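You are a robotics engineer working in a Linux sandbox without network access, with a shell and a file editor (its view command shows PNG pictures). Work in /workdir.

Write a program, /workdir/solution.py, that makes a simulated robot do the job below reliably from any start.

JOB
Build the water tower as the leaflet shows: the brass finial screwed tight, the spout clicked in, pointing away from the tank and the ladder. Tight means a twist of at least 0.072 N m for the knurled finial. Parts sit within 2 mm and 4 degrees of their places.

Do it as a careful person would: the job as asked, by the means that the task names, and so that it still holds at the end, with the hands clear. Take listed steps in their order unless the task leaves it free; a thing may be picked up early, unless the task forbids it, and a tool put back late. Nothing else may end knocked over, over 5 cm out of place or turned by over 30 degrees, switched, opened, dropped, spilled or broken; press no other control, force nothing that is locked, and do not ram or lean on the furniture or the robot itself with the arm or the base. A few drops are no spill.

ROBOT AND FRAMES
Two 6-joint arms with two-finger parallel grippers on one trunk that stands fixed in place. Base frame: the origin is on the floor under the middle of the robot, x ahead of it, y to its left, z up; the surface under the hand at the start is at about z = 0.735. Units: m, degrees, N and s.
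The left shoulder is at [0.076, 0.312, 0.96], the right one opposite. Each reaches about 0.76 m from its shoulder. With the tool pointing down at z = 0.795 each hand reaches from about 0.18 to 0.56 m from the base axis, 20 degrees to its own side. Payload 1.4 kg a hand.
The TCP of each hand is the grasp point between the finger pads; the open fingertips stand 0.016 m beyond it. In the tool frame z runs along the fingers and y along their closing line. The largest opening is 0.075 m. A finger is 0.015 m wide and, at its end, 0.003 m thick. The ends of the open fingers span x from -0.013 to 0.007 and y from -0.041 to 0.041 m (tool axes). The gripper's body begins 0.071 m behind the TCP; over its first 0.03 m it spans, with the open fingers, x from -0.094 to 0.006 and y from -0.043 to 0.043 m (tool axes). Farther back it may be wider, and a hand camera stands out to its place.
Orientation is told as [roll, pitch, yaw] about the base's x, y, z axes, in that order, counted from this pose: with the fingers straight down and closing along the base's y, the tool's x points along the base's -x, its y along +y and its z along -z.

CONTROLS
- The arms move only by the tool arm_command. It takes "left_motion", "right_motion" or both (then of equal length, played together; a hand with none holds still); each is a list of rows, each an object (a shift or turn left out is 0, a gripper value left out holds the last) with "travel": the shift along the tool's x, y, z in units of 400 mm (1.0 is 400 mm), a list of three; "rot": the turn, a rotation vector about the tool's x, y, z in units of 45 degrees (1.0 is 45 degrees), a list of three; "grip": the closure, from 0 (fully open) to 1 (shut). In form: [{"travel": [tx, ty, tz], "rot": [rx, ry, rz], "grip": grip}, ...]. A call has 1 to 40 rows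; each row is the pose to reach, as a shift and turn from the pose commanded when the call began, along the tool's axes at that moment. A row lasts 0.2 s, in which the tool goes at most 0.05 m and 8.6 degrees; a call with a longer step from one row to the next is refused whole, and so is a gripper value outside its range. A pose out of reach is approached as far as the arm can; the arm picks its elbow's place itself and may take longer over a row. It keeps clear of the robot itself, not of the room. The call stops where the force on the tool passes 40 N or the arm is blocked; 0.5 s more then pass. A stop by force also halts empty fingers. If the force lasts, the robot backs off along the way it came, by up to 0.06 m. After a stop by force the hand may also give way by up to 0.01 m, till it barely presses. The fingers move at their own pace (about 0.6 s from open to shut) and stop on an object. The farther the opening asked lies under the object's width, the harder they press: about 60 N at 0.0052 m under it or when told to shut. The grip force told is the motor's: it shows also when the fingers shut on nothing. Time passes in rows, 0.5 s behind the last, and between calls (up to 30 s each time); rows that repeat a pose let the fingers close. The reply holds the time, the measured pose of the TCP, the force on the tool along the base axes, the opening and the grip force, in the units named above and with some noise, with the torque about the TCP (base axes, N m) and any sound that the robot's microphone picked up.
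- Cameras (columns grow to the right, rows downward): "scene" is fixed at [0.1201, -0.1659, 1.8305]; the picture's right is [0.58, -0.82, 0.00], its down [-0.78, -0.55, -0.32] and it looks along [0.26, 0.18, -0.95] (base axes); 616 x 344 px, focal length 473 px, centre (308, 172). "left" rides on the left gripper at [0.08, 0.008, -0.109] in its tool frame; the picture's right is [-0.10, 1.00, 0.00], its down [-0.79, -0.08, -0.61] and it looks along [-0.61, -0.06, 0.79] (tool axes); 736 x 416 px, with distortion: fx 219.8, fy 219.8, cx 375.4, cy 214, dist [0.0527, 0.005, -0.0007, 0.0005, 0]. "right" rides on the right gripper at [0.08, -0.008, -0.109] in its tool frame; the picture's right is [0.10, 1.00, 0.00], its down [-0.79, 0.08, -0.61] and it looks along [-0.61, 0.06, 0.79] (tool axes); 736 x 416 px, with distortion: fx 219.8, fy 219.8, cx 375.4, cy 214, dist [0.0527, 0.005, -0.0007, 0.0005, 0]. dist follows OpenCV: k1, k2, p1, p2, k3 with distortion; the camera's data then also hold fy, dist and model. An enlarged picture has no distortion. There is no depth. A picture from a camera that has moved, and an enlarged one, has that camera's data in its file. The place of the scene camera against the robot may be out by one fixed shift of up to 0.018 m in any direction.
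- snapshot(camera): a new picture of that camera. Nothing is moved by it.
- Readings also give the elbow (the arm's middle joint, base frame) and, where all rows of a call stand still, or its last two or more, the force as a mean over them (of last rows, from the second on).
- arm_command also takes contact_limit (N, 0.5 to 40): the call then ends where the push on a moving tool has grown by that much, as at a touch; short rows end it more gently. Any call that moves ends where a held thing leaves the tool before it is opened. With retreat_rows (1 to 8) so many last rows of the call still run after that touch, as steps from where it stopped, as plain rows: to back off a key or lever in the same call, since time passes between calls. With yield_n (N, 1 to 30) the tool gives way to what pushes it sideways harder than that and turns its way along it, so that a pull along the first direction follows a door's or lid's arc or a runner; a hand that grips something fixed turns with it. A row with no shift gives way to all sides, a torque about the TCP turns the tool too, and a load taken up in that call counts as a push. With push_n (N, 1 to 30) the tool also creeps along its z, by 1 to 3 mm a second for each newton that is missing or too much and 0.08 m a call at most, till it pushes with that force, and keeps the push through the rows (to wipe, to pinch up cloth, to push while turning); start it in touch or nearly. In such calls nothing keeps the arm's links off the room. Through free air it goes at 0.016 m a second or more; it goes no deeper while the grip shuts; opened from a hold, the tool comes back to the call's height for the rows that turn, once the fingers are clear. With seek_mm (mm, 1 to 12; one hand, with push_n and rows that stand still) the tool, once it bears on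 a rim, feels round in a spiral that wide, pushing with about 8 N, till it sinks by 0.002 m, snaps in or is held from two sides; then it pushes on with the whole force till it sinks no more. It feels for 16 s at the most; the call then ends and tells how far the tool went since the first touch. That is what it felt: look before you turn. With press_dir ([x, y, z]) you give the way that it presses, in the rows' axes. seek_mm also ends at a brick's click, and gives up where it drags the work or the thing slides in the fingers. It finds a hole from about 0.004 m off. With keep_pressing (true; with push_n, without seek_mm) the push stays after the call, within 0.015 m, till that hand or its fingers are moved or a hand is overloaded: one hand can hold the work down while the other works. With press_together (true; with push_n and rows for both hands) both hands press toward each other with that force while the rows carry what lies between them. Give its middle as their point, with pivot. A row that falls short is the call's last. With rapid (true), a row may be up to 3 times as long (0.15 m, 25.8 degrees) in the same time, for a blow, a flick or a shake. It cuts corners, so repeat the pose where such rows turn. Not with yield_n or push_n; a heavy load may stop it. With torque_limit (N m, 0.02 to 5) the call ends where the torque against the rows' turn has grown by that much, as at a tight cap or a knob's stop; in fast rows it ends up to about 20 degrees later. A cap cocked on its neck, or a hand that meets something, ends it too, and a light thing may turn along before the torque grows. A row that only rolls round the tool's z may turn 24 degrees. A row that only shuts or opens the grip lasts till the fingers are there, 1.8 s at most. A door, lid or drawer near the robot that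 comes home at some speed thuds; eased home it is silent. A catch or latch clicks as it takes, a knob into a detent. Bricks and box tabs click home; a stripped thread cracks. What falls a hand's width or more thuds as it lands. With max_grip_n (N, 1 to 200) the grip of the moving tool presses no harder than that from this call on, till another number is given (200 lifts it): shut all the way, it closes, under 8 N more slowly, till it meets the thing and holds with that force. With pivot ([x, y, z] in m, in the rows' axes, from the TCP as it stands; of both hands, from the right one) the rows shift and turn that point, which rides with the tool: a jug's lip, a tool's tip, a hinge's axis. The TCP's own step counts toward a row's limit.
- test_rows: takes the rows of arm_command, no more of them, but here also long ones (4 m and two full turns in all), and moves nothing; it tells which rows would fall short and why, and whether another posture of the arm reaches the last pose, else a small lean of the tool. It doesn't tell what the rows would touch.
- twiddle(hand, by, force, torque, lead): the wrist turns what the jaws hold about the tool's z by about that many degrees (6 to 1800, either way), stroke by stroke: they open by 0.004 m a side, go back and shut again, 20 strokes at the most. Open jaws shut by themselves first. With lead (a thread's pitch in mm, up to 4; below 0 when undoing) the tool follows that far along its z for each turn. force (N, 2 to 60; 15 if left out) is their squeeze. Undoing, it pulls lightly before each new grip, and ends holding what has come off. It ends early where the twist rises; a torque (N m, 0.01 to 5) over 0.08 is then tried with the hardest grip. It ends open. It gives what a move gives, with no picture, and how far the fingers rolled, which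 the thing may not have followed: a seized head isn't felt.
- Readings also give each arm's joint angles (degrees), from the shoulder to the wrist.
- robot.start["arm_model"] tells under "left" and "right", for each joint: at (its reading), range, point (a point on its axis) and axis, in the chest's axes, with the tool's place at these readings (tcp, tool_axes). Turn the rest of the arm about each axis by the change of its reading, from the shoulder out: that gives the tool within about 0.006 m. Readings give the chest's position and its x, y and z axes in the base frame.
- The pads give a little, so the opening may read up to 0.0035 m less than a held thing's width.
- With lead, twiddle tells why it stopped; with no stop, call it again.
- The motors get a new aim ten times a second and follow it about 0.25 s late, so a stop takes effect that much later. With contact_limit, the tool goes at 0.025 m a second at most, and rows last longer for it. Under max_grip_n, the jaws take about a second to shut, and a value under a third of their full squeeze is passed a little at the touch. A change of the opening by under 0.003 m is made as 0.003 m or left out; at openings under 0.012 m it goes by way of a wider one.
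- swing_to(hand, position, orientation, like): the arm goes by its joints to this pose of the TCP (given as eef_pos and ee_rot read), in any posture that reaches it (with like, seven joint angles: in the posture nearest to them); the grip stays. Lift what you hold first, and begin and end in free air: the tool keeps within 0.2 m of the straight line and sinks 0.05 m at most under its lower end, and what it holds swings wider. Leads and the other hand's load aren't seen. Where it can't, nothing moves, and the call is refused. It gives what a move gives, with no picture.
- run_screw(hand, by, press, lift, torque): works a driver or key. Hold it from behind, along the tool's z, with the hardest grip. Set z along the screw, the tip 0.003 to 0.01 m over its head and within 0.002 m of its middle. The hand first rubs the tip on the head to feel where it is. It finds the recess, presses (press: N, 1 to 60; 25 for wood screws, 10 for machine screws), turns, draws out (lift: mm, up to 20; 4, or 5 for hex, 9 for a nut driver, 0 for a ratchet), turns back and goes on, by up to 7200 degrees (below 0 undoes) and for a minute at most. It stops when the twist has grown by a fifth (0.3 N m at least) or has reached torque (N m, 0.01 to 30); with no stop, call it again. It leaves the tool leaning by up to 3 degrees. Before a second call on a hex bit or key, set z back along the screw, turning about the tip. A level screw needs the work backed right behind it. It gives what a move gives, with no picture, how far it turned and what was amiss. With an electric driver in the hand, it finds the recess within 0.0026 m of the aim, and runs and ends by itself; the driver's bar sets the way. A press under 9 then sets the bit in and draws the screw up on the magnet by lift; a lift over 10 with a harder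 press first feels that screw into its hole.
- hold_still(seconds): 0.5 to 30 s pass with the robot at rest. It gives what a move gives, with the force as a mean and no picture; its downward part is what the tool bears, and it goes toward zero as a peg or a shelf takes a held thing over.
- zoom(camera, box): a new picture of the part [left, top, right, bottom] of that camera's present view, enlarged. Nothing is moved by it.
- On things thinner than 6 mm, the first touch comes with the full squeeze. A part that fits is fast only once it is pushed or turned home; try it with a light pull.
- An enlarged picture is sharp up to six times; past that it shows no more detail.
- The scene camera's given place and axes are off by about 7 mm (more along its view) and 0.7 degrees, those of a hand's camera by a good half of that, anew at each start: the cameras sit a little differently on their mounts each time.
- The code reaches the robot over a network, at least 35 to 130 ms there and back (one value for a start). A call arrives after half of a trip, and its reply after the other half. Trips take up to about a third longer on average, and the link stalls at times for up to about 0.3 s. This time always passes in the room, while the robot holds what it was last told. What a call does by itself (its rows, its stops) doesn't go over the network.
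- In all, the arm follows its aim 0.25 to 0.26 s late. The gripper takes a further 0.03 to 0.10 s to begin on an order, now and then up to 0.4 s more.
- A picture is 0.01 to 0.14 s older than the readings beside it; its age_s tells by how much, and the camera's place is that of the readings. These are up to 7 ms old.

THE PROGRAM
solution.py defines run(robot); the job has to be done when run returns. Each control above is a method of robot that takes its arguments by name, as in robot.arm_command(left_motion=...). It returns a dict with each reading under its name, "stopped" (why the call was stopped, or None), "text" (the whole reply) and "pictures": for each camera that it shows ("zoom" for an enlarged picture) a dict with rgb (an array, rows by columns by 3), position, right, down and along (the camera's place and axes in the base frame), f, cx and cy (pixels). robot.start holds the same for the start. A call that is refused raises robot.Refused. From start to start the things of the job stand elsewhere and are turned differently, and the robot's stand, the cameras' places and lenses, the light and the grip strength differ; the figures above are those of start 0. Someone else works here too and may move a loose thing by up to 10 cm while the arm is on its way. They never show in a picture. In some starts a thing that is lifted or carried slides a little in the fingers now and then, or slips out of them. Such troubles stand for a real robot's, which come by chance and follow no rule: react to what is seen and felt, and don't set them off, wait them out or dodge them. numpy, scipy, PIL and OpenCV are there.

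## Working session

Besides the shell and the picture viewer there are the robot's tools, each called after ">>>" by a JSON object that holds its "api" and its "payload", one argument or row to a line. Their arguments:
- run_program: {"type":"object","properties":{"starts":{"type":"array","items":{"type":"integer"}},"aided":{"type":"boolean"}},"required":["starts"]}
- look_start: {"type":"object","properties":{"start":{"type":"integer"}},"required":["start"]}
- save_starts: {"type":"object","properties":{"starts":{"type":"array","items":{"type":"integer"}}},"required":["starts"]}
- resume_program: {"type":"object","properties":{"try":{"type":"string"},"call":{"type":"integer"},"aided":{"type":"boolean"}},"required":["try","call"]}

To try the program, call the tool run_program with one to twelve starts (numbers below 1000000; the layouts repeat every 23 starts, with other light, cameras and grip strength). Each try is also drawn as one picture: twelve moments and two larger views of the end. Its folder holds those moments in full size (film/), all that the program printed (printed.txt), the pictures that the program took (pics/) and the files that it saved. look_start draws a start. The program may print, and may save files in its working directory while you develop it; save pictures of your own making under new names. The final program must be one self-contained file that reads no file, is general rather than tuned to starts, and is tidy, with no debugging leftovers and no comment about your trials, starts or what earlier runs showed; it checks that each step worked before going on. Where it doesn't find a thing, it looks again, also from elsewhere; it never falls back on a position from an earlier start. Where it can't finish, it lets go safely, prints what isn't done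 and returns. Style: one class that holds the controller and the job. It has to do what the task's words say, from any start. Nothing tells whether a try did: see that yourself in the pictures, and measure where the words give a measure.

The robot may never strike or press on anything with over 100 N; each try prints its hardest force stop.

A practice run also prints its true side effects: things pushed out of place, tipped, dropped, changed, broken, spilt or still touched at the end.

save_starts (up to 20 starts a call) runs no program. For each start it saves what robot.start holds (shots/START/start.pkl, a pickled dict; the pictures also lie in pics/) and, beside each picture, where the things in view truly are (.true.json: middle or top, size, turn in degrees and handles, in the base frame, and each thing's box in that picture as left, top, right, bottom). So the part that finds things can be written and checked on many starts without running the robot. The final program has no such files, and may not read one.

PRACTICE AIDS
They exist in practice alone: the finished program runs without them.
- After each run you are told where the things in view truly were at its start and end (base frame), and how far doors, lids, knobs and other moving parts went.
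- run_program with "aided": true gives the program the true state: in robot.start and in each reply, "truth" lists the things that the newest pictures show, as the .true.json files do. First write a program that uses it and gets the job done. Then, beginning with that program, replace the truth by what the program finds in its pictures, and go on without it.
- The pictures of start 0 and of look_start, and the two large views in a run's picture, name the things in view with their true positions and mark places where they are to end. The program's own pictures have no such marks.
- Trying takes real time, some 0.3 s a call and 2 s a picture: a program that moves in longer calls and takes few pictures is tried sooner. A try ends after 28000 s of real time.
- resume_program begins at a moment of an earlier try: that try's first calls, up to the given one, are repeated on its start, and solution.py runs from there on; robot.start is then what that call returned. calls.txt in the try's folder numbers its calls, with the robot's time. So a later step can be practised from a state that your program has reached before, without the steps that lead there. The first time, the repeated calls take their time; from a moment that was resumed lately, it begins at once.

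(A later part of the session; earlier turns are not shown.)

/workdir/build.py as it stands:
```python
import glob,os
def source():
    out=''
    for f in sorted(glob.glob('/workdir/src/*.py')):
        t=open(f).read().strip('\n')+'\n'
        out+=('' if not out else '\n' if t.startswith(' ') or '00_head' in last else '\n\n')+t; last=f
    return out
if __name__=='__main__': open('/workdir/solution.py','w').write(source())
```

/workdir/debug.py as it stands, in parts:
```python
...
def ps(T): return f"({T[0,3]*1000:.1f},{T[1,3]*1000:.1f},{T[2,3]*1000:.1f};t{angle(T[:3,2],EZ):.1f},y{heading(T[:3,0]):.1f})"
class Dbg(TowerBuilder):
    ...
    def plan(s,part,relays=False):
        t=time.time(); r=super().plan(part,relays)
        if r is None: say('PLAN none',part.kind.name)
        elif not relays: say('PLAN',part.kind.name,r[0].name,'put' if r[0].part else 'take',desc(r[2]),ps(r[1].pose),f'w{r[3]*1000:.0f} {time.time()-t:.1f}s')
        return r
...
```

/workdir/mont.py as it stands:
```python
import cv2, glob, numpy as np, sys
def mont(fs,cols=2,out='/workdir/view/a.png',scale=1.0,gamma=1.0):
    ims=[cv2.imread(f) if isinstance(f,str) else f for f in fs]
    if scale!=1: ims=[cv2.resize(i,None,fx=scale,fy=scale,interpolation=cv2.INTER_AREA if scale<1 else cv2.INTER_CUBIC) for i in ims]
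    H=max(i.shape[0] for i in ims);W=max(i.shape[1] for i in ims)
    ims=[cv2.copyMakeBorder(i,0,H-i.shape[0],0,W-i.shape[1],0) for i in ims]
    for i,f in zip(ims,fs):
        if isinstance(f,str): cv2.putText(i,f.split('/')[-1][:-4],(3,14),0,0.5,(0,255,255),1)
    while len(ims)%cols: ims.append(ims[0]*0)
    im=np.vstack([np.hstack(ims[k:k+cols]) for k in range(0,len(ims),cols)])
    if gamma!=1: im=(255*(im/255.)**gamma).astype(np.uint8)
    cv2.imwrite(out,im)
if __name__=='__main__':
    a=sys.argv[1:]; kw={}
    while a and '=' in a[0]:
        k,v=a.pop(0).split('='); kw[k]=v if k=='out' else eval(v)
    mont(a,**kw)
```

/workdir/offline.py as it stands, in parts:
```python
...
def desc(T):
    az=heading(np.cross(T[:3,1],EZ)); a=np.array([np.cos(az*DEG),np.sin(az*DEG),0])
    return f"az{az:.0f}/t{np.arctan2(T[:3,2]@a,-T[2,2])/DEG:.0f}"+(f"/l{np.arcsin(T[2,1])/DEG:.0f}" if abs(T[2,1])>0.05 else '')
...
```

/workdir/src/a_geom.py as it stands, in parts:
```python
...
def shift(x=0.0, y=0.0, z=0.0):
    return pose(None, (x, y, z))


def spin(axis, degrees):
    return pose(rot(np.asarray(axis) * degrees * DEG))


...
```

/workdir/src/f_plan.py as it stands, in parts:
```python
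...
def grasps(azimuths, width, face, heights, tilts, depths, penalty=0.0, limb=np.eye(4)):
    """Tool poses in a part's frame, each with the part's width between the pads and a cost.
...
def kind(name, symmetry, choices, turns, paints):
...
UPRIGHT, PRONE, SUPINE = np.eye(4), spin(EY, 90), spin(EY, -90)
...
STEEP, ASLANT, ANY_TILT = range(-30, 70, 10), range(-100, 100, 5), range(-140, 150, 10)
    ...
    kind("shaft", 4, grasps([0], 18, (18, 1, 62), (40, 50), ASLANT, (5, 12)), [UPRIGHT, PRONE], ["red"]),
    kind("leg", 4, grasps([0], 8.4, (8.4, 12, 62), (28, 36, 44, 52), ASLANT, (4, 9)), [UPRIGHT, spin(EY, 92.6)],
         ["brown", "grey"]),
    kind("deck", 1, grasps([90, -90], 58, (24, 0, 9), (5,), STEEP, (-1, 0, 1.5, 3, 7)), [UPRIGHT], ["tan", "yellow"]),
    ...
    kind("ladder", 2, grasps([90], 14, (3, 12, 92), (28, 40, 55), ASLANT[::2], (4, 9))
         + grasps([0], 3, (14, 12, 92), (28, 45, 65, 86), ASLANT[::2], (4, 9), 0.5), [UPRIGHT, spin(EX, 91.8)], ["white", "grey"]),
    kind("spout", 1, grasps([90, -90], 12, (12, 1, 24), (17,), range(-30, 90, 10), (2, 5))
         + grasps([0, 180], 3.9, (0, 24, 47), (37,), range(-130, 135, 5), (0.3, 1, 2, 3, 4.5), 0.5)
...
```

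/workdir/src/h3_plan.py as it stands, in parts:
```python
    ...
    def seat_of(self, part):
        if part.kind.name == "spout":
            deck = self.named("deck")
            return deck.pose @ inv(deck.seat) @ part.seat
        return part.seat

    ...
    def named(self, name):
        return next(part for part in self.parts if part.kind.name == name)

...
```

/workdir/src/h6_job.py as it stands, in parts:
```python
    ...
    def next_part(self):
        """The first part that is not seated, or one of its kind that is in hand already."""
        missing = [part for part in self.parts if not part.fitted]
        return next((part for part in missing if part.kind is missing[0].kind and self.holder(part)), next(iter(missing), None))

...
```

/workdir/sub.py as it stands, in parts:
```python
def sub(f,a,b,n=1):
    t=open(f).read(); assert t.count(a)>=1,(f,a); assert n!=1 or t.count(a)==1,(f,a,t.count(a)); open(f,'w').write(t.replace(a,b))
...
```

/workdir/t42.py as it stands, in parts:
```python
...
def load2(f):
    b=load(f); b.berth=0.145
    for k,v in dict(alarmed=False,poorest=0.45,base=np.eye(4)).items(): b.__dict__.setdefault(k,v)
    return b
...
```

```bash
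cd /workdir && cat src/h1_motion.py; cat t42.py offline.py
```

```text
# ---------------------------------------------------------------- the builder

BOARD_HEIGHT = 0.744
WIDEST = 75 * MM
SQUEEZE = 40.0
STROKE = 140
TWIST = 0.12
GAZE = unit(np.array([-0.36, 0.0, 0.93]))
# Where a hand looks to calibrate itself: point toward its own side (mm), turn away from the arm's plane and tilt (degrees).
SIGHTINGS = [((-20, 60), 0, 15), ((0, 30), -45, 25), ((0, 110), 45, 10), ((0, 0), 15, 40), ((-40, 90), 20, 0),
             ((0, 70), -20, 35), ((-30, 20), -30, 10), ((20, 80), 30, 25)]
# Where to look for parts: hand, point, turn and tilt.
VANTAGES = [("right", (-90, -200), -15, 0), ("left", (-40, 260), 45, 0), ("right", (-40, -140), 15, 0),
            ("left", (20, 320), -45, 0), ("right", (70, -200), -15, 0), ("left", (-40, 260), -15, 0),
            ("right", (-40, -80), -45, 0), ("right", (-90, -380), -45, 20), ("left", (20, 260), 45, 0),
            ("left", (-90, 200), 45, 20), ("right", (-40, -320), 45, 0), ("left", (-40, 380), 45, 0),
            ("right", (-40, -260), -45, 0), ("left", (20, 140), -15, 0)]


class TowerBuilder:
    """Holds the controller of both arms and the steps of the job. All poses are in the board's frame."""

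    def __init__(self, robot):
        self.robot = robot
        self.troubles = (RuntimeError, ValueError, cv2.error, robot.Refused)
        self.clicked, self.alarmed = False, False
        self.berth, self.poorest = 145 * MM, 0.45
        self.base = BOARD_FRAME
        self.rng = np.random.default_rng(0)
        start = robot.start
        views = {name: lens(picture) for name, picture in start["pictures"].items()}
        self.stand = shift(*-locate_board(views.values(), BOARD_HEIGHT))
        self.hands = {name: SimpleNamespace(
            name=name, links=chain(start["arm_model"][name], start["chest position"]), flaws=FLAW_MEAN.copy(),
            doubt=np.diag(FLAW_SIGMA ** 2), sightings=[], drift=np.eye(4), optics=views[name], tint=None, grip=0.0,
            part=None, hold=None, span=0.0, parked=False, sure=False) for name in ("right", "left")}
        self.take_readings(start)
        for hand in self.hands.values():
            hand.aim = hand.read
            hand.mount = inv(hand.read) @ hand.optics.eye
        self.parts = [self.new_part("shaft", None, (0, 0, 8), (ROD_TOP, 14))]
        self.parts += [self.new_part("leg", home, (*seat, 8), (14,)) for home, seat in zip(LEG_HOLDERS, LEG_SEATS)]
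        self.parts += [self.new_part("deck", None, (0, 0, 70), (ROD_TOP, 76)),
                       self.new_part("tank", None, (0, 0, 79), (ROD_TOP,)),
                       self.new_part("roof", None, (0, 0, 129), (ROD_TOP,)),
                       self.new_part("finial", None, (0, 0, 149), (ROD_TOP,)),
                       self.new_part("ladder", LADDER_HOLDER, (0, -59, 8), (14,)),
                       self.new_part("spout", None, (0, 43, 73), (79,))]

    @staticmethod
    def new_part(name, home, seat, mouths):
        """A part with its seat in the tower and the heights at which its foot meets a hole or the rod (mm)."""
        return SimpleNamespace(kind=KINDS[name], pose=None if home is None else shift(home[0] * MM, home[1] * MM),
                               seat=shift(*np.multiply(seat, MM)), mouths=np.multiply(mouths, MM), fitted=False,
                               last_pose=None, moves=0)

    # ------------------------------------------------------------ readings and motion

    def take_readings(self, reply):
        self.clicked |= bool(re.search(r"heard.*(snap|click)", reply["text"]))
        for name, hand in self.hands.items():
            turn = Rotation.from_euler("xyz", reply[name + "_ee_rot"], degrees=True).as_matrix()
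            hand.read = pose(turn @ DOWN, reply[name + "_eef_pos"])
            hand.q = backward(hand.links, hand.read[None])[0]
            if np.isnan(hand.q).any():
                hand.q = np.array(reply[name + "_joint angles"])[JOINTS] * DEG
            hand.width = reply[name + "_gripper_width"]
            hand.force = np.array(reply[name + "_wrist_force"])
            hand.torque = np.array(reply[name + "_wrist_torque"])

    def tools(self, hand, q):
        return hand.drift @ true_tools(hand.links, hand.flaws, self.stand, q)

    def tool(self, hand):
        return self.tools(hand, hand.q)[0]

    def joints(self, hand, tools):
        return joint_readings(hand.links, hand.flaws, self.stand, inv(hand.drift) @ np.reshape(tools, (-1, 4, 4)))

    def held_pose(self, hand):
        return self.tool(hand) @ hand.hold

    def aimed(self, hand):
        """The pose that the hand is being told to hold."""
        q = backward(hand.links, hand.aim[None])
        return self.tools(hand, hand.q if np.isnan(q).any() else q)[0]

    def play(self, hand, aims, **options):
        """Commands the hand through poses given as the robot reads them."""
        hand.parked, aims = False, list(aims)
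        while aims:
            steps = [gap(np.eye(4), inv(hand.aim) @ aim) for aim in aims[:40]]
            steps = list(itertools.takewhile(lambda step: np.linalg.norm(step[3:]) < 160 * DEG, steps))
            rows = [{"travel": list(s[:3] / 0.4), "rot": list(s[3:] / (45 * DEG)), "grip": hand.grip} for s in steps]
            reply = self.robot.arm_command(**{hand.name + "_motion": rows}, **options)
            self.take_readings(reply)
            hand.aim, aims = aims[len(rows) - 1], aims[len(rows):]
            if reply["stopped"] or "out of reach" in reply["text"]:
                hand.aim = hand.read
                if "torque_limit" in options and "torque grew" in (reply["stopped"] or ""):
                    break
                self.berth += 20 * MM * ("other arm" in reply["text"])
                raise RuntimeError(f"the {hand.name} hand was stopped: {reply['stopped'] or 'out of reach'}")
        return reply

    def glide(self, hand, targets, step=8 * MM, **options):
        """Moves the tool in straight lines through the targets."""
        tools = [self.aimed(hand)]
        for target in targets:
            tools += between(tools[-1], target, step)
        q = self.joints(hand, tools[1:])
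        if joint_room(hand.links, q).min() < 0:
            raise RuntimeError(f"the {hand.name} hand cannot reach that far")
        return self.play(hand, forward(hand.links, q)[0], **options)

    def set_jaws(self, hand, opening, squeeze=SQUEEZE):
        hand.grip = float(np.clip(1 - opening / WIDEST, 0, 1))
        self.play(hand, [hand.aim] * (1 if opening else 4), max_grip_n=squeeze)

    def other(self, hand):
        return self.hands["left" if hand.name == "right" else "right"]

    def holder(self, part):
        return next((hand for hand in self.hands.values() if hand.part is part), None)

    def loose_things(self, without=None):
        return [p for p in self.parts if p.pose is not None and p is not without and not self.holder(p)]

    def arm_space(self, hand, q):
        """Planes of the solids that the hand and its forearm take up in this posture."""
        joints = carry(mount_pose(hand.links, hand.flaws, self.stand), forward(hand.links, q)[1][0])
        forearm = hull([joints[k] / MM + 55 * sign * axis for k in (2, 3) for sign in (-1, 1) for axis in np.eye(3)],
                       "any", drawn=False)
        return [moved(HAND_SPACE, self.tools(hand, q)[0]).planes, forearm.planes]

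    def skeleton(self, hand, q):
        """Points along the middle of the arm and the hand in these postures."""
        joints = carry(mount_pose(hand.links, hand.flaws, self.stand), forward(hand.links, q)[1])
        ends = (self.tools(hand, q) @ np.array([[-0.045, 0, -0.07, 1], [0, 0, 0, 1]]).T).transpose(0, 2, 1)[..., :3]
        knots = np.concatenate([joints[:, 1:5], ends], axis=1)
        return np.linspace(knots[:, :-1], knots[:, 1:], 8).reshape(-1, 3)

    def obstacles(self, hand, without=None):
        """Points on everything small, and the planes of the large solids."""
        points = [carry(self.base, BASE_SKIN), FITTINGS_SKIN] + [carry(p.pose, p.kind.skin) for p in self.loose_things(without)]
        walls = [BOARD.pieces[0].planes, TABLE, LEAFLET.pieces[0].planes,
                 moved(PEDESTAL, self.stand).planes] + [solid.planes for solid in CLUTTER]
        if hand is not None:
            other = self.other(hand)
            walls += self.arm_space(other, other.q)
            points += [carry(self.held_pose(other), other.part.kind.skin)] if other.part else []
        return np.vstack(points), walls

    def clearances(self, hand, solid, q, obstacles):
        """The room round the hand and the forearm in each of these postures, one at a time."""
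        points, walls = obstacles
        tools = self.tools(hand, q)
        joints = carry(mount_pose(hand.links, hand.flaws, self.stand), forward(hand.links, q)[1])
        balls = np.stack([joints[:, 4], joints[:, 3], 0.75 * joints[:, 3] + 0.25 * joints[:, 2]], 1)
        room = np.minimum(wall_clearance(solid, tools, walls),
                          np.min([depth_outside(w, balls).min(1) for w in walls], axis=0) - LINK_RADIUS)
        for tool, centres, least in zip(tools, balls, room):
            high = points[points[:, 2] > centres[:, 2].min() - LINK_RADIUS - 20 * MM]
            links = np.linalg.norm(high[:, None] - centres, axis=2).min(initial=1.0) - LINK_RADIUS
            yield min(least, links, point_clearance(solid, tool, points))

    def loaded(self, hand):
        return hand_solid(hand.width, [moved(hand.part.kind.box, hand.hold)] if hand.part else [])

    def way_out(self, hand, solid, q, obstacles):
        """A posture a short straight move from this one where the hand has more room, or the posture itself."""
        tool, here = self.tools(hand, q)[0], next(self.clearances(hand, solid, q[None], obstacles))
        back = unit(np.cross(EZ, tool[:3, 1]))
        best, most = q, here + 2 * MM
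        for slope in np.arange(-20, 111, 26) * DEG if here < 18 * MM else ():
            steps = np.outer((8, 16, 24, 32), np.cos(slope) * back + np.sin(slope) * EZ) * MM
            way = self.joints(hand, [shift(*step) @ tool for step in steps])
            rooms = list(self.clearances(hand, solid, way, obstacles)) if joint_room(hand.links, way).min() > 1 else [-1]
            if min(rooms) > here - 1 * MM and rooms[-1] > most:
                best, most = way[-1], rooms[-1]
        return best

    def route(self, hand, end, margin=18 * MM):
        """Joint angles along a way to 'end' that keeps the margin except close to its ends, and the room on the way."""
        solid, obstacles = self.loaded(hand), self.obstacles(hand)
        ends = np.array([self.way_out(hand, solid, q, obstacles) for q in (hand.q, end)])
        first, last = (min(room, margin) - 1 * MM for room in self.clearances(hand, solid, ends, obstacles))
        ways = [ends]
        for count, aside, back in ((1, 0.04, 0), (2, 0.04, 0), (2, 0.04, 0), (1, 0.09, 0.12), (2, 0.06, 0.12)) * 80:
            shares = np.sort(self.rng.uniform(-0.2, 1.2, count)).clip(0, 1)[:, None]
            tools = self.tools(hand, ends[0] + shares * (ends[1] - ends[0]))
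            tools[:, :3, 3] += np.c_[self.rng.normal(0, aside, (count, 2)), self.rng.uniform(0, 0.18 - back, count)]
            tools[:, :3, 3] -= tools[:, :3, 2] * self.rng.uniform(0, back, (count, 1))
            vias = np.clip(self.joints(hand, tools), hand.links.limits[:, 0] + 0.06, hand.links.limits[:, 1] - 0.06)
            if joint_room(hand.links, vias).min() > 1:
                ways.append(np.vstack([ends[0], vias, ends[1]]))
        ways.sort(key=lambda way: np.linalg.norm(np.diff(way, axis=0) * JOINT_LEVERS, axis=1).sum())
        for way in ways:
            q, along = resample(way, 9 * MM)
            need = np.minimum(margin, np.minimum(first + 0.2 * along, last + 0.2 * (along[-1] - along)))
            order = self.rng.permutation(len(q))
            if all(room >= least for room, least in zip(self.clearances(hand, solid, q[order], obstacles), need[order])):
                q = resample(np.vstack([hand.q, way, end]), 1 * MM)[0]
                rooms = list(self.clearances(hand, solid, q[::8], obstacles))
                return q, minimum_filter1d(np.repeat(rooms, 8)[:len(q)], 50)
        return None

    def travel(self, hand, way):
        """Moves the arm along a route, slowly where there is little room."""
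        if way is None:
            raise RuntimeError(f"no free way for the {hand.name} hand")
        q, rooms = way
        aims, hand.drift, hand.sure = forward(hand.links, q)[0], np.eye(4), False
        steps = np.linalg.norm(gaps(aims[:-1], aims[1:]).reshape(-1, 2, 3), axis=2) / (34 * MM, 6.5 * DEG)
        clock = np.r_[0, np.cumsum(steps.max(1) / np.clip(rooms[1:] / (20 * MM), 0.5, 1) ** 2)]
        ticks = np.r_[np.cumsum([0.3, 0.6]), np.arange(1.8, clock[-1] - 1.1, 0.9), clock[-1] - np.array([1.1, 0.5, 0.15, 0, 0])]
        self.play(hand, aims[np.searchsorted(clock, np.sort(ticks.clip(0, clock[-1])))])
        hand.aim = nudge(hand.aim, 0.3 * gap(hand.aim, hand.read))

    def park(self, hand):
        if not hand.parked:
            side = 1 if hand.name == "left" else -1
            rest = shift(0.25, side * 0.47, 1.0) @ leaning(side * 40, 15)
            end = backward(hand.links, rest[None])[0]
            self.travel(hand, self.route(hand, end) or self.route(hand, end, 7 * MM))
            hand.parked = True

    def ready_jaws(self, hand, opening):
        """Sets the empty jaws for the next task, at rest if they might touch something here."""
        obstacles = self.obstacles(hand)
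        if any(next(self.clearances(hand, hand_solid(width), hand.q[None], obstacles)) < 4 * MM
               for width in np.linspace(hand.width, opening, 7)[1:]):
            self.park(hand)
        self.set_jaws(hand, opening)

    def go(self, hand, tool):
        self.park(self.other(hand))
        end = self.joints(hand, hand.drift @ tool)
        if joint_room(hand.links, end)[0] < 0:
            raise RuntimeError(f"the {hand.name} hand cannot reach that far")
        self.travel(hand, self.route(hand, end[0]) or self.route(hand, end[0], 9 * MM))

    @staticmethod
    def gazing(hand, point, azimuth, tilt, distance):
        """The tool pose whose camera looks at the point from this far, past the fingers."""
        return shift(*point) @ leaning(azimuth, tilt) @ shift(*(-hand.mount[:3, 3] - GAZE * distance))

    def face(self, hand, point, turn, tilt, distance, height):
        """Brings the hand's camera to look at a point, from as near the wanted side as it can; tells whether it could."""
        self.park(self.other(hand))
        azimuth = heading(point - carry(self.stand, hand.links.points[0])) + turn
        options = sorted(itertools.product(range(-90, 91, 15), range(-20, 50, 10), (1, 1.15, 1.3, 1.5)),
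                         key=lambda o: abs(o[0]) + 2 * abs(o[1]) + 150 * (o[2] - 1))
        q = self.joints(hand, [self.gazing(hand, point, azimuth + a, tilt + t, distance * d) for a, t, d in options])
        q = q[(joint_room(hand.links, q) > 5) & (self.tools(hand, np.nan_to_num(q))[:, 2, 3] > height)]
        rooms = self.clearances(hand, self.loaded(hand), q, self.obstacles(hand)) if len(q) else ()
        for end in itertools.islice((end for end, room in zip(q, rooms) if room > 15 * MM), 0, 12, 4):
            way = self.route(hand, end) or self.route(hand, end, 9 * MM)
            if way:
                self.travel(hand, way)
                return True
        return False

    def posts(self, worker, frames):
        """Postures from which the other hand's camera sees the held part's foot at these poses, the best first."""
        hand, part = self.other(worker), worker.part
        tools = [frame @ inv(worker.hold) for frame in frames]
        middle = np.mean([frame[:3, 3] for frame in frames], axis=0)
        options = np.array(list(itertools.product(range(-150, 160, 10), range(10, 70, 10), (0.26, 0.3, 0.34, 0.38))))
        posts = np.array([self.gazing(hand, middle, *option) for option in options])
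        q = self.joints(hand, posts)
        usable = joint_room(hand.links, q) > 5
        options, q, eyes = options[usable], q[usable], (posts[usable] @ hand.mount)[:, :3, 3]
        foot = part.kind.skin[part.kind.skin[:, 2] < 14 * MM][::3]
        standing = [(BASE, BOARD_FRAME, 0.0)] + [(p.kind.body, p.pose, 2 * MM) for p in self.loose_things()]
        own_sight = unit(frames[0][:3, 3] - (tools[0] @ worker.mount)[:3, 3])
        cost = 3 * (unit(frames[0][:3, 3] - eyes) @ own_sight) ** 2 + 0.01 * np.abs(options[:, 1] - 35) + 5 * options[:, 2]
        for frame, tool in zip(frames, tools):
            things = standing + self.hand_things(tool, worker.width, 1 * MM)
            cost += [3 / len(frames) * hidden(carry(frame, foot), eye, things).mean() for eye in eyes]
        work = self.joints(worker, tools + [backed_off(tools[-1], HOVER), shift(z=20 * MM) @ tools[0]])
        work = np.vstack([work[~np.isnan(work).any(1)], worker.q])
        points, walls = self.obstacles(hand)
        walls += [planes for posture in work for planes in self.arm_space(worker, posture)]
        q, solid, tools = q[np.argsort(cost)], hand_solid(opening_for(worker.span)), self.tools(worker, work)
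        bones = KDTree(self.skeleton(worker, work))
        for end, room in zip(q, self.clearances(hand, hand_solid(WIDEST), q, (points, walls))):
            if (min(room, wall_clearance(solid, tools, self.arm_space(hand, end)).min()) > 15 * MM
                    and bones.query(self.skeleton(hand, end[None]))[0].min() > self.berth):
                yield end
from t20 import *
import debug
def load2(f):
    b=load(f); b.berth=0.145
    for k,v in dict(alarmed=False,poorest=0.45,base=np.eye(4)).items(): b.__dict__.setdefault(k,v)
    return b
class Stop(Exception): pass
def stop(h,*a): print('hand',h.name); 
if __name__=='__main__':
    b=load2('runs/024_start22/states/0822_spout.pkl'); p=b.named('spout')
    b.ready_jaws=stop
    def go(h,T): print(desc(T),T[:3,3]/MM); raise Stop
    b.go=go
    sh=b.shove
    def shove(a,c,*k): print('shove',a/MM,c/MM); return sh(a,c,*k)
    b.shove=shove
    t=time.time(); print(b.plan(p),ps(p.pose))
    try: b.dislodge(p)
    except Stop: print(time.time()-t)
    b=load2('runs/024_start11/states/0302_leg.pkl'); b.ready_jaws=stop; b.go=go; sh=b.shove; b.shove=shove
    for B in (shift(-0.018,0.003,0.002)@spin(EZ,4),shift(0.01,0.003,0.002)@spin(EZ,-4),shift(0,0.02),shift(0,-0.02),spin(EZ,10)):
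        b.move_base(B); t=time.time()
        try: b.push_base()
        except Stop: print(time.time()-t)
        except RuntimeError as e: print(e)
    for n in ('0184_leg','0071_shaft'):
        b=load2(f'runs/024_start11/states/{n}.pkl'); h=[h for h in b.hands.values() if h.part][0]
        t=time.time(); hh,st,T,w=b.plan(h.part); tg=T@h.hold
        print(n,len(list(b.posts(h,[shift(z=st.mouths[0]+0.003-tg[2,3])@tg,tg]))),time.time()-t)
from dev import *
def true_pose(n,c,yaw,tilt):
    P=shift(*c)@spin(EZ,yaw)
    if n=='spout': return shift(z=max(0,0.006-c[2]) if c[0]>-0.165 else 0)@P@shift(0.0155,0.022)@pose(np.c_[EZ,-EX,-EY])
    if n=='finial': return settled(KINDS[n],P@shift(0,0.0125)@pose(np.c_[EX,EZ,-EY]))
    z=-0.009 if c[2]<0.025 and n=='shaft' else 0
    return shift(c[0],c[1],z)@spin(EZ,yaw+(90 if n=='deck' else 0))
def make(i):
    s=pickle.load(open(f'shots/{i}/start.pkl','rb')); O,T=truth_of(i)
    b=TowerBuilder(SimpleNamespace(start=s,Refused=KeyError)); b.stand=shift(*-O)
    for n,c,y,t in T:
        if n not in('leg','ladder'): b.named(n).pose=true_pose(n,c,y,t)
    for h in b.hands.values():
        side=1 if h.name=='left' else -1
        h.q=backward(h.links,(shift(0.25,side*0.47,1.0)@leaning(side*40,15))[None])[0]
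    return b
def desc(T):
    az=heading(np.cross(T[:3,1],EZ)); a=np.array([np.cos(az*DEG),np.sin(az*DEG),0])
    return f"az{az:.0f}/t{np.arctan2(T[:3,2]@a,-T[2,2])/DEG:.0f}"+(f"/l{np.arcsin(T[2,1])/DEG:.0f}" if abs(T[2,1])>0.05 else '')
def simulate(b,only=None):
    out=[]
    for p in b.parts:
        t=time.time(); s=''
        if only is None or p.kind.name in only:
          try:
            for k in range(5):
                h,st,T,w=b.plan(p); h.part=p; h.hold=inv(T)@p.pose; h.span=w
                h2,st,T2,w=b.plan(p); h.part=None; p.pose=T2@h.hold
                s+=f" {h.name[0]}:{desc(T)}>{desc(T2)}"+(f" w{w*1000:.0f}" if p.kind.name in('ladder','spout') else '')+(f" h{inv(h.hold)[2,3]*1000:.0f}" if st.seat else f"@{st.pose[0,3]*1000:.0f},{st.pose[1,3]*1000:.0f}")
                if st.seat: break
          except RuntimeError as e: s+=' FAIL '+str(e)
          out.append(f"{p.kind.name}{s} ({time.time()-t:.0f}s)")
        for h in b.hands.values(): h.part=None
        p.pose=b.seat_of(p) if p.kind.name!='leg' or p.pose[2,3]<0.004 else p.pose; p.fitted=True
    return out
if __name__=='__main__':
    for i in eval(sys.argv[1]):
        b=make(i); print(i,-b.stand[:2,3],' | '.join(simulate(b,sys.argv[2:] or None)),flush=True)
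```

```bash
cd /workdir && cat t20.py dev.py && ls runs/027_start11/states | tail -8 && cat > t45.py <<'E'
from t42 import *
b=load2('runs/027_start11/states/0626_leg.pkl')
p=b.next_part(); print(ps(p.pose), -b.stand[:3,3])
for x,y,yaw in [(None,None,None),(-0.1,0.05,0),(-0.1,-0.2,90),(0.05,-0.2,45),(0.1,0.2,180),(-0.05,-0.2,180),(-0.05,-0.2,0)]:
    if x is not None: p.pose=shift(x,y)@spin(EZ,yaw)@p.kind.rests[1]
    t=time.time(); r=b.plan(p)
    print(ps(p.pose), None if r is None else (r[0].name,desc(r[2])),round(time.time()-t,1))
    if r:
        h=r[0]; h.part=p; h.hold=inv(r[2])@p.pose; h.span=r[3]
        r2=b.plan(p); print('   ',r2 and (desc(r2[2]),ps(r2[1].pose))); h.part=None
E
python3 t45.py
```

```text
from debug import *
def load(f):
    b=TowerBuilder.__new__(TowerBuilder); b.__dict__.update(pickle.load(open(f,'rb')))
    for p in b.parts: p.kind=KINDS[p.kind]
    return b
if __name__=='__main__':
  for f,hn,foot,lag,F in [('0515_plan_roof','right',shift(0,0,.156)@spin(EZ,15),[7.9,4.8,10.2,1.5,-2.2,-.1],[1.4,-.1,8.6]),
                        ('0515_plan_roof','right',shift(0,0,.156)@spin(EZ,15),[2.9,2,6.5,.7,-1,-.3],[-.8,-.7,4.5]),
                        ('0272_plan_leg','left',shift(-.021,.023,.012),[5.7,-1.5,6.3,0,-1.5,.5],[-2.8,-1.1,6.7]),
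                        ('0272_plan_leg','left',shift(-.021,.023,.012),[3,0,5.7,-.1,-1.5,.4],[-5.7,4.8,7.3]),
                        ('0097_plan_shaft','right',shift(0,0,.012)@spin(EZ,-90),[1.8,-.7,5.8,-.5,-1,-.5],[-11,-1.7,10.2]),
                        ('0375_plan_deck','right',shift(-.027,-.216,0)@spin(EZ,-165),[-.7,1,3.8,.1,.5,0],[-.9,.5,10.8])]:
    b=load(f'runs/013_start8/states/{f}.pkl'); h=b.hands[hn]
    q=b.joints(h,foot@inv(h.hold)); T,P,A=forward(h.links,q); T,P,A=T[0],P[0],A[0]
    J=np.c_[np.cross(A,T[:3,3]-P),A].T
    dq=np.linalg.solve(J,np.array(lag)*U6); ft=(T@h.hold)[:3,3]
    Jf=np.cross(A,ft-P).T
    print(f,desc(T),'dq',(dq/DEG).round(2),'tau',(Jf.T@F).round(2))
    print('   ',*[ (lambda d:(d/d[2]).round(2))(Jf@(np.array([1,1,1,r,r,r])*(Jf.T@EZ))) for r in (1,2,4,8)])
import glob, pickle, sys, os, time, json
from build import source
import linecache
_S=source(); linecache.cache['<all>']=(len(_S),None,_S.splitlines(True),'<all>'); exec(compile(_S,'<all>','exec'),globals())
from mont import mont
np.set_printoptions(precision=3,suppress=True,linewidth=170)
def draw(view,eye,things,blockers=(),scale=1,col=(0,255,0),im=None,crop=None,gamma=0.75):
    if im is None:
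        im=(255*(np.clip(view.image[...,::-1],0,255)/255)**gamma).astype(np.uint8)
        im=cv2.resize(im,None,fx=scale,fy=scale,interpolation=cv2.INTER_CUBIC)
    e=outline(view,eye,things,blockers,limit=1500,spacing=5/scale)
    for u in e.pixels:
        c=(u+0.5)*scale-0.5
        if scale>1: cv2.circle(im,(int(round(c[0]*16)),int(round(c[1]*16))),12,col,-1,cv2.LINE_AA,4)
        else: im[int(round(c[1])),int(round(c[0]))]=col
    if crop is not None and len(e.pixels):
        lo=np.maximum((e.pixels.min(0)-crop)*scale,0).astype(int); hi=((e.pixels.max(0)+crop)*scale).astype(int)
        im=im[lo[1]:hi[1],lo[0]:hi[0]]
    return im
def fitcam(views,eye,things,cov,blockers=(),**kw):
    f=fit([(v,eye) for v in views],things,eye[:3,3],cov,blockers,**kw)
    return inv(f.motion)@eye,f
def ortho(view,eye,frame,xr,yr,res,grid=10,gamma=0.7):
    "rectified picture of plane z=0 of frame; mm"
    xs=np.arange(xr[0],xr[1],res);ys=np.arange(yr[0],yr[1],res)
    X,Y=np.meshgrid(xs,ys); P=np.stack([X,Y,0*X],-1)*MM
    im=sample(view.image,project(view,carry(inv(eye)@frame,P)))
    im=(255*(np.clip(im[...,::-1],0,255)/255)**gamma).astype(np.uint8).copy()
    o=im.copy()
    for g in range(int(np.ceil(xr[0]/grid))*grid,int(xr[1]),grid):
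        c=int(round((g-xr[0])/res)); cv2.line(o,(c,0),(c,len(ys)),(255,255,255),1); cv2.putText(im,str(g),(c+1,10),0,0.33,(0,0,255),1)
    for g in range(int(np.ceil(yr[0]/grid))*grid,int(yr[1]),grid):
        c=int(round((g-yr[0])/res)); cv2.line(o,(0,c),(len(xs),c),(255,255,255),1); cv2.putText(im,str(g),(1,c-1),0,0.33,(0,0,255),1)
    return cv2.addWeighted(im,0.72,o,0.28,0)
from scipy.spatial import cKDTree
def bundle(build,par,free,views,eyes,covs=None,iters=5,blockers=None,verbose=True,share=None):
    """build(par)->things. views: list of lists of pictures sharing an eye. Fits params and the eyes."""
    par=dict(par); eyes=[e.copy() for e in eyes]; eyes0=[e.copy() for e in eyes]
    for it in range(iters):
        TH=build(par); ALT=[build({**par,k:par[k]+0.05}) for k in free]
        n=len(free); N=n+6*len(eyes); H=np.eye(N)*1e-6; g=np.zeros(N); H[:n,:n]+=np.eye(n)*0.5; ss=[]
        for j,(vs,eye) in enumerate(zip(views,eyes)):
            bl=blockers(j,eye) if blockers else ()
            for v in vs:
                th,alt=(TH[v.key],[a[v.key] for a in ALT]) if isinstance(TH,dict) else (TH,ALT)
                e=outline(v,eye,th,bl,limit=900,spacing=2)
                if len(e.points)<5: continue
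                w,s=edge_candidates(v,e,8)
                wd=max(0.8,3*0.6**it)
                lk=s*np.exp(-0.5*(w/wd)**2); k=lk.argmax(1); r=w[np.arange(len(k)),k]; wt=lk.max(1)
                Jm=np.zeros((len(r),N)); Jm[:,n+6*j:n+6*j+6]=-edge_rates(v,eye,e,eye[:3,3])[:,:6]
                P0=np.vstack([carry(f,b.points) for b,f in th]); idx=cKDTree(P0).query(e.points)[1]
                for a,t2 in enumerate(alt):
                    P1=np.vstack([carry(f,b.points) for b,f in t2])
                    if len(P1)==len(P0): Q=P1[idx]
                    else:
                        T0=np.vstack([b.tangents@f[:3,:3].T for b,f in th])[idx]; T1=np.vstack([b.tangents@f[:3,:3].T for b,f in t2])
                        i2=cKDTree(np.c_[P1,np.abs(T1)*0.005]).query(np.c_[e.points,np.abs(T0)*0.005])[1]; Q=P1[i2]
                        d=Q-e.points; Q=Q-T0*(d*T0).sum(1)[:,None]
                    Jm[:,a]=((project(v,carry(inv(eye),Q))-e.pixels)*e.normals).sum(1)/0.05
                H+=Jm.T@(Jm*wt[:,None]); g+=Jm.T@(wt*r); ss.append((round(float((wt>0.25).mean()),2),round(float(np.sqrt((wt*r*r).sum()/wt.sum())),2)))
            c=spread(8,3) if covs is None else covs[j]
            sl=slice(n+6*j,n+6*j+6); K=np.linalg.inv(c); H[sl,sl]+=K; g[sl]+=K@gap(eye,eyes0[j])
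        d=np.linalg.solve(H,g); C=np.linalg.inv(H)
        for a,k in enumerate(free): par[k]+=d[a]
        eyes=[nudge(e,d[n+6*j:n+6*j+6]) for j,e in enumerate(eyes)]
    if verbose:
        print(' '.join(f'{k}={par[k]:.2f}({np.sqrt(C[a,a]):.2f})' for a,k in enumerate(free))); print(ss)
    return par,eyes
U6=np.array([MM,MM,MM,DEG,DEG,DEG])
NAMES={'boarded pipe shaft':'shaft','timber leg':'leg','plank deck':'deck','stave tank':'tank','conical roof':'roof','ladder':'ladder','knurled finial':'finial','filler spout':'spout'}
def truth_of(i):
    t={}
    for c in ('scene','left','right'):
        for th in json.load(open(f'/workdir/shots/{i}/pics/000_{c}.true.json'))['things']:
            if th['name'] in NAMES: t[(NAMES[th['name']],tuple(th['centre']))]=th
    lad=[c for (n,c) in t if n=='ladder'][0]
    O=np.array([lad[0]+0.055,lad[1]-0.3,0.744])
    return O,[(n,np.array(c)-O,th['yaw'],th['tilt']) for (n,c),th in t.items()]
0626_leg.pkl
0643_leg.pkl
0676_leg.pkl
0694_leg.pkl
0720_leg.pkl
0749_leg.pkl
0774_end.pkl
0774_leg.pkl
(11.5,109.5,8.2;t93.5,y-11.5) [ 0.519 -0.102  0.744]
(11.5,109.5,8.2;t93.5,y-11.5) None 1.6
(-134.0,50.0,7.0;t92.6,y180.0) None 1.4
(-100.0,-234.0,7.0;t92.6,y-90.0) None 1.6
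(26.0,-224.0,7.0;t92.6,y-135.0) None 1.5
(134.0,200.0,7.0;t92.6,y-0.0) None 1.5
(-16.0,-200.0,7.0;t92.6,y-0.0) None 1.5
(-84.0,-200.0,7.0;t92.6,y180.0) None 1.5
```

```bash
cd /workdir && cat sub.py && cat > t45.py <<'E'
from t42 import *
import sys
b=load2('runs/024_start11/states/0071_shaft.pkl')
for h in b.hands.values(): h.part=None
for name in sys.argv[1:]:
  for q in b.parts:
      if q.kind.name==name: break
      q.pose=b.seat_of(q); q.fitted=True
  p=b.named(name); keep=p.pose
  for x,y,yaw in [(-0.1,0.05,0),(-0.1,-0.05,90),(0.05,-0.14,45),(0.1,0.1,180),(-0.11,-0.1,180),(-0.02,0.11,270)]:
    p.pose=shift(x,y)@spin(EZ,yaw)@p.kind.rests[1]
    t=time.time(); s=ps(p.pose)
    for k in range(4):
        r=b.plan(p)
        if not r: s+=' NONE'; break
        h=r[0]; h.part=p; h.hold=inv(r[2])@p.pose; h.span=r[3]
        r2=b.plan(p); h.part=None
        if not r2: s+=' NONE2'; break
        p.pose=r2[2]@h.hold
        s+=f' {h.name[0]}:{desc(r[2])}>{desc(r2[2])} w{r[3]*1000:.0f} h{inv(h.hold)[2,3]*1000:.0f}{ps(p.pose)}'
        if r2[1].seat: break
    print(name,s,round(time.time()-t,1),flush=True)
  p.pose=keep
E
python3 - <<'E'
from sub import *
sub('f_plan','''    kind("leg", 4, grasps([0], 8.4, (8.4, 12, 62), (28, 36, 44, 52), ASLANT, (4, 9)), [UPRIGHT, spin(EY, 92.6)],
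         ["brown", "grey"]),''','''    kind("leg", 4, grasps([0], 8.4, (8.4, 12, 62), (28, 36, 44, 52), ASLANT, (4, 9))
         + grasps([0], 8.4, (8.4, 12, 62), (28,), ASLANT, (-1, 0, 1), 1.0), [UPRIGHT, spin(EY, 92.6)], ["brown", "grey"]),''')
E
(python3 t45.py shaft leg > o1.txt &  python3 t45.py tank ladder > o2.txt; wait; cat o1.txt o2.txt)
```

```text
def sub(f,a,b,n=1):
    t=open(f).read(); assert t.count(a)>=1,(f,a); assert n!=1 or t.count(a)==1,(f,a,t.count(a)); open(f,'w').write(t.replace(a,b))
def cut(f,a,b,new):
    t=open(f).read(); i=t.index(a); j=len(t) if b is None else t.index(b,i); open(f,'w').write(t[:i]+new+t[j:])
shaft (-131.0,50.0,9.0;t90.0,y0.0) r:az0/t5>az-90/t5 w18 h38(-72.0,-158.0,9.0;t90.0,y-90.0) r:az-90/t-30>az-0/t60 w18 h54(0.0,0.0,8.0;t0.0,y-0.0) 4.4
shaft (-100.0,-81.0,9.0;t90.0,y90.0) r:az90/t-30>az-0/t60 w18 h54(0.0,0.0,8.0;t0.0,y-0.0) 0.1
shaft (28.1,-161.9,9.0;t90.0,y45.0) NONE 1.4
shaft (131.0,100.0,9.0;t90.0,y180.0) r:az-0/t35>az105/t-55 w18 h57(-66.0,-204.0,0.0;t0.0,y-75.0) r:az-75/t50>az-0/t50 w18 h46(0.0,0.0,8.0;t0.0,y0.0) 14.8
shaft (-79.0,-100.0,9.0;t90.0,y180.0) r:az-0/t-0>az90/t-0 w18 h41(-72.0,-158.0,9.0;t90.0,y-90.0) r:az-90/t-30>az-0/t60 w18 h54(0.0,0.0,8.0;t0.0,y0.0) 6.4
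shaft (-20.0,141.0,9.0;t90.0,y-90.0) r:az90/t35>az105/t-55 w18 h47(-66.0,-204.0,0.0;t0.0,y-75.0) r:az-75/t50>az-0/t50 w18 h46(0.0,0.0,8.0;t0.0,y0.0) 11.5
leg (-134.0,50.0,7.0;t92.6,y180.0) NONE 1.6
leg (-100.0,-84.0,7.0;t92.6,y-90.0) NONE 1.5
leg (26.0,-164.0,7.0;t92.6,y-135.0) NONE 1.4
leg (134.0,100.0,7.0;t92.6,y-0.0) NONE 1.5
leg (-76.0,-100.0,7.0;t92.6,y-0.0) NONE 1.6
leg (-20.0,144.0,7.0;t92.6,y90.0) NONE 1.5
tank (-125.0,50.0,27.1;t90.0,y0.0) r:az0/t0>az-90/t0 w54 h22(-63.0,-155.0,27.1;t90.0,y-90.0) r:az-90/t-40>az15/t50 w54 h25(0.0,0.0,79.0;t0.0,y15.0) 8.5
tank (-100.0,-75.0,27.1;t90.0,y90.0) r:az90/t-20>az-15/t70 w54 h23(0.0,0.0,79.0;t0.0,y-15.0) 1.1
tank (32.3,-157.7,27.1;t90.0,y45.0) r:az45/t-0/l-15>az-90/t-0 w54 h22(-63.0,-155.0,27.1;t90.0,y-0.0) r:az-90/t-40>az15/t50 w54 h25(0.0,0.0,79.0;t0.0,y30.0) 8.2
tank (125.0,100.0,27.1;t90.0,y180.0) r:az-0/t40>az-90/t-50 w54 h30(0.0,0.0,79.0;t0.0,y90.0) 0.1
tank (-85.0,-100.0,27.1;t90.0,y180.0) r:az-0/t30>az135/t-60 w54 h30(0.0,0.0,79.0;t0.0,y-45.0) 0.3
tank (-20.0,135.0,27.1;t90.0,y-90.0) r:az90/t10/l-15>az-90/t-80 w54 h40(-0.0,-0.0,79.0;t0.0,y75.0) 3.2
ladder (-100.0,96.0,4.4;t91.8,y0.0) NONE 1.7
ladder (-146.0,-50.0,4.4;t91.8,y90.0) NONE 1.5
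ladder (17.5,-107.5,4.4;t91.8,y45.0) NONE 1.6
ladder (100.0,54.0,4.4;t91.8,y180.0) NONE 1.4
ladder (-110.0,-146.0,4.4;t91.8,y180.0) NONE 1.7
ladder (26.0,110.0,4.4;t91.8,y-90.0) NONE 1.4Traceback (most recent call last):
  File "<stdin>", line 2, in <module>
  File "/workdir/sub.py", line 2, in sub
    t=open(f).read(); assert t.count(a)>=1,(f,a); assert n!=1 or t.count(a)==1,(f,a,t.count(a)); open(f,'w').write(t.replace(a,b))
      ~~~~^^^
FileNotFoundError: [Errno 2] No such file or directory: 'f_plan'
```

```bash
cd /workdir && python3 - <<'E'
from sub import *
sub('src/f_plan.py','''    kind("leg", 4, grasps([0], 8.4, (8.4, 12, 62), (28, 36, 44, 52), ASLANT, (4, 9)), [UPRIGHT, spin(EY, 92.6)],
         ["brown", "grey"]),''','''    kind("leg", 4, grasps([0], 8.4, (8.4, 12, 62), (28, 36, 44, 52), ASLANT, (4, 9))
         + grasps([0], 8.4, (8.4, 12, 62), (28, 44), range(-140, 145, 5), (-1, 0, 1), 1.0), [UPRIGHT, spin(EY, 92.6)],
         ["brown", "grey"]),''')
sub('src/f_plan.py','''ASLANT[::2], (4, 9), 0.5), [UPRIGHT, spin(EX, 91.8)], ["white", "grey"]),''','''ASLANT[::2], (4, 9), 0.5)
         + grasps([90], 14, (3, 12, 92), (22, 40), range(-140, 145, 5), (-2, -1, 0, 1), 1.0), [UPRIGHT, spin(EX, 91.8)], ["white", "grey"]),''')
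E
(python3 t45.py leg > o1.txt &  python3 t45.py ladder > o2.txt; wait; cat o1.txt o2.txt); grep -n "def holder_of" -A8 src/g_find.py; grep -n "def ground" -A10 src/g_find.py
```

```text
leg (-134.0,50.0,7.0;t92.6,y180.0) r:az0/t2>az90/t2 w8 h26(-102.0,-160.0,7.0;t92.6,y-90.0) r:az90/t-38>az-60/t55 w8 h38(-66.0,-204.0,0.0;t0.0,y-60.0) r:az-60/t5>az90/t5 w8 h40(21.0,23.0,8.0;t0.0,y90.0) 82.6
leg (-100.0,-84.0,7.0;t92.6,y-90.0) r:az90/t-38>az-60/t55 w8 h38(-66.0,-204.0,0.0;t0.0,y-60.0) r:az-60/t5>az90/t5 w8 h40(21.0,23.0,8.0;t0.0,y90.0) 40.6
leg (26.0,-164.0,7.0;t92.6,y-135.0) NONE 6.0
leg (134.0,100.0,7.0;t92.6,y-0.0) r:az-0/t48>az105/t-45 w8 h39(-66.0,-204.0,0.0;t0.0,y-75.0) r:az-75/t5>az90/t5 w8 h40(21.0,23.0,8.0;t0.0,y90.0) 38.9
leg (-76.0,-100.0,7.0;t92.6,y-0.0) r:az-0/t48>az105/t-45 w8 h39(-66.0,-204.0,0.0;t0.0,y-75.0) r:az-75/t5>az90/t5 w8 h40(21.0,23.0,8.0;t0.0,y90.0) 39.3
leg (-20.0,144.0,7.0;t92.6,y90.0) r:az90/t33>az105/t-60 w8 h52(-66.0,-204.0,0.0;t0.0,y-75.0) r:az-75/t5>az90/t5 w8 h40(21.0,23.0,8.0;t0.0,y90.0) 38.3
ladder (-100.0,96.0,4.4;t91.8,y0.0) NONE 3.3
ladder (-146.0,-50.0,4.4;t91.8,y90.0) NONE 2.8
ladder (17.5,-107.5,4.4;t91.8,y45.0) NONE 3.0
ladder (100.0,54.0,4.4;t91.8,y180.0) NONE 3.3
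ladder (-110.0,-146.0,4.4;t91.8,y180.0) NONE 2.8
ladder (26.0,110.0,4.4;t91.8,y-90.0) NONE 2.9
158:def holder_of(part_kind, frame):
159-    """The exact pose in one of the part's holders that this pose comes close to, if any."""
160-    for centre, name in HOLDERS:
161-        held = least_spun(part_kind, shift(*np.multiply(centre, MM)), frame)
162-        if name == part_kind.name and np.linalg.norm(gap(frame, held) * (1, 1, 1, 0.05, 0.05, 0)) < 5 * MM:
163-            return held @ spin(EZ, 90 * round(heading((inv(held) @ frame)[:2, 0]) / 90))
164-    return None
165-
166-
59:def ground(point):
60-    """Height of the base, the board or the table under this point."""
61-    if abs(point[0]) < 0.048 and abs(point[1]) < 0.075:
62-        return 14 * MM
63-    return 0.0 if point[0] > -0.168 and abs(point[1]) < 0.381 else -9 * MM
64-
65-
66-def unexplained(view, eye, mask, known, height):
67-    """The mask without the pixels that show known things or lie outside the work area."""
68-    rows, columns = np.nonzero(mask)
69-    out = np.zeros(mask.shape, bool)
```

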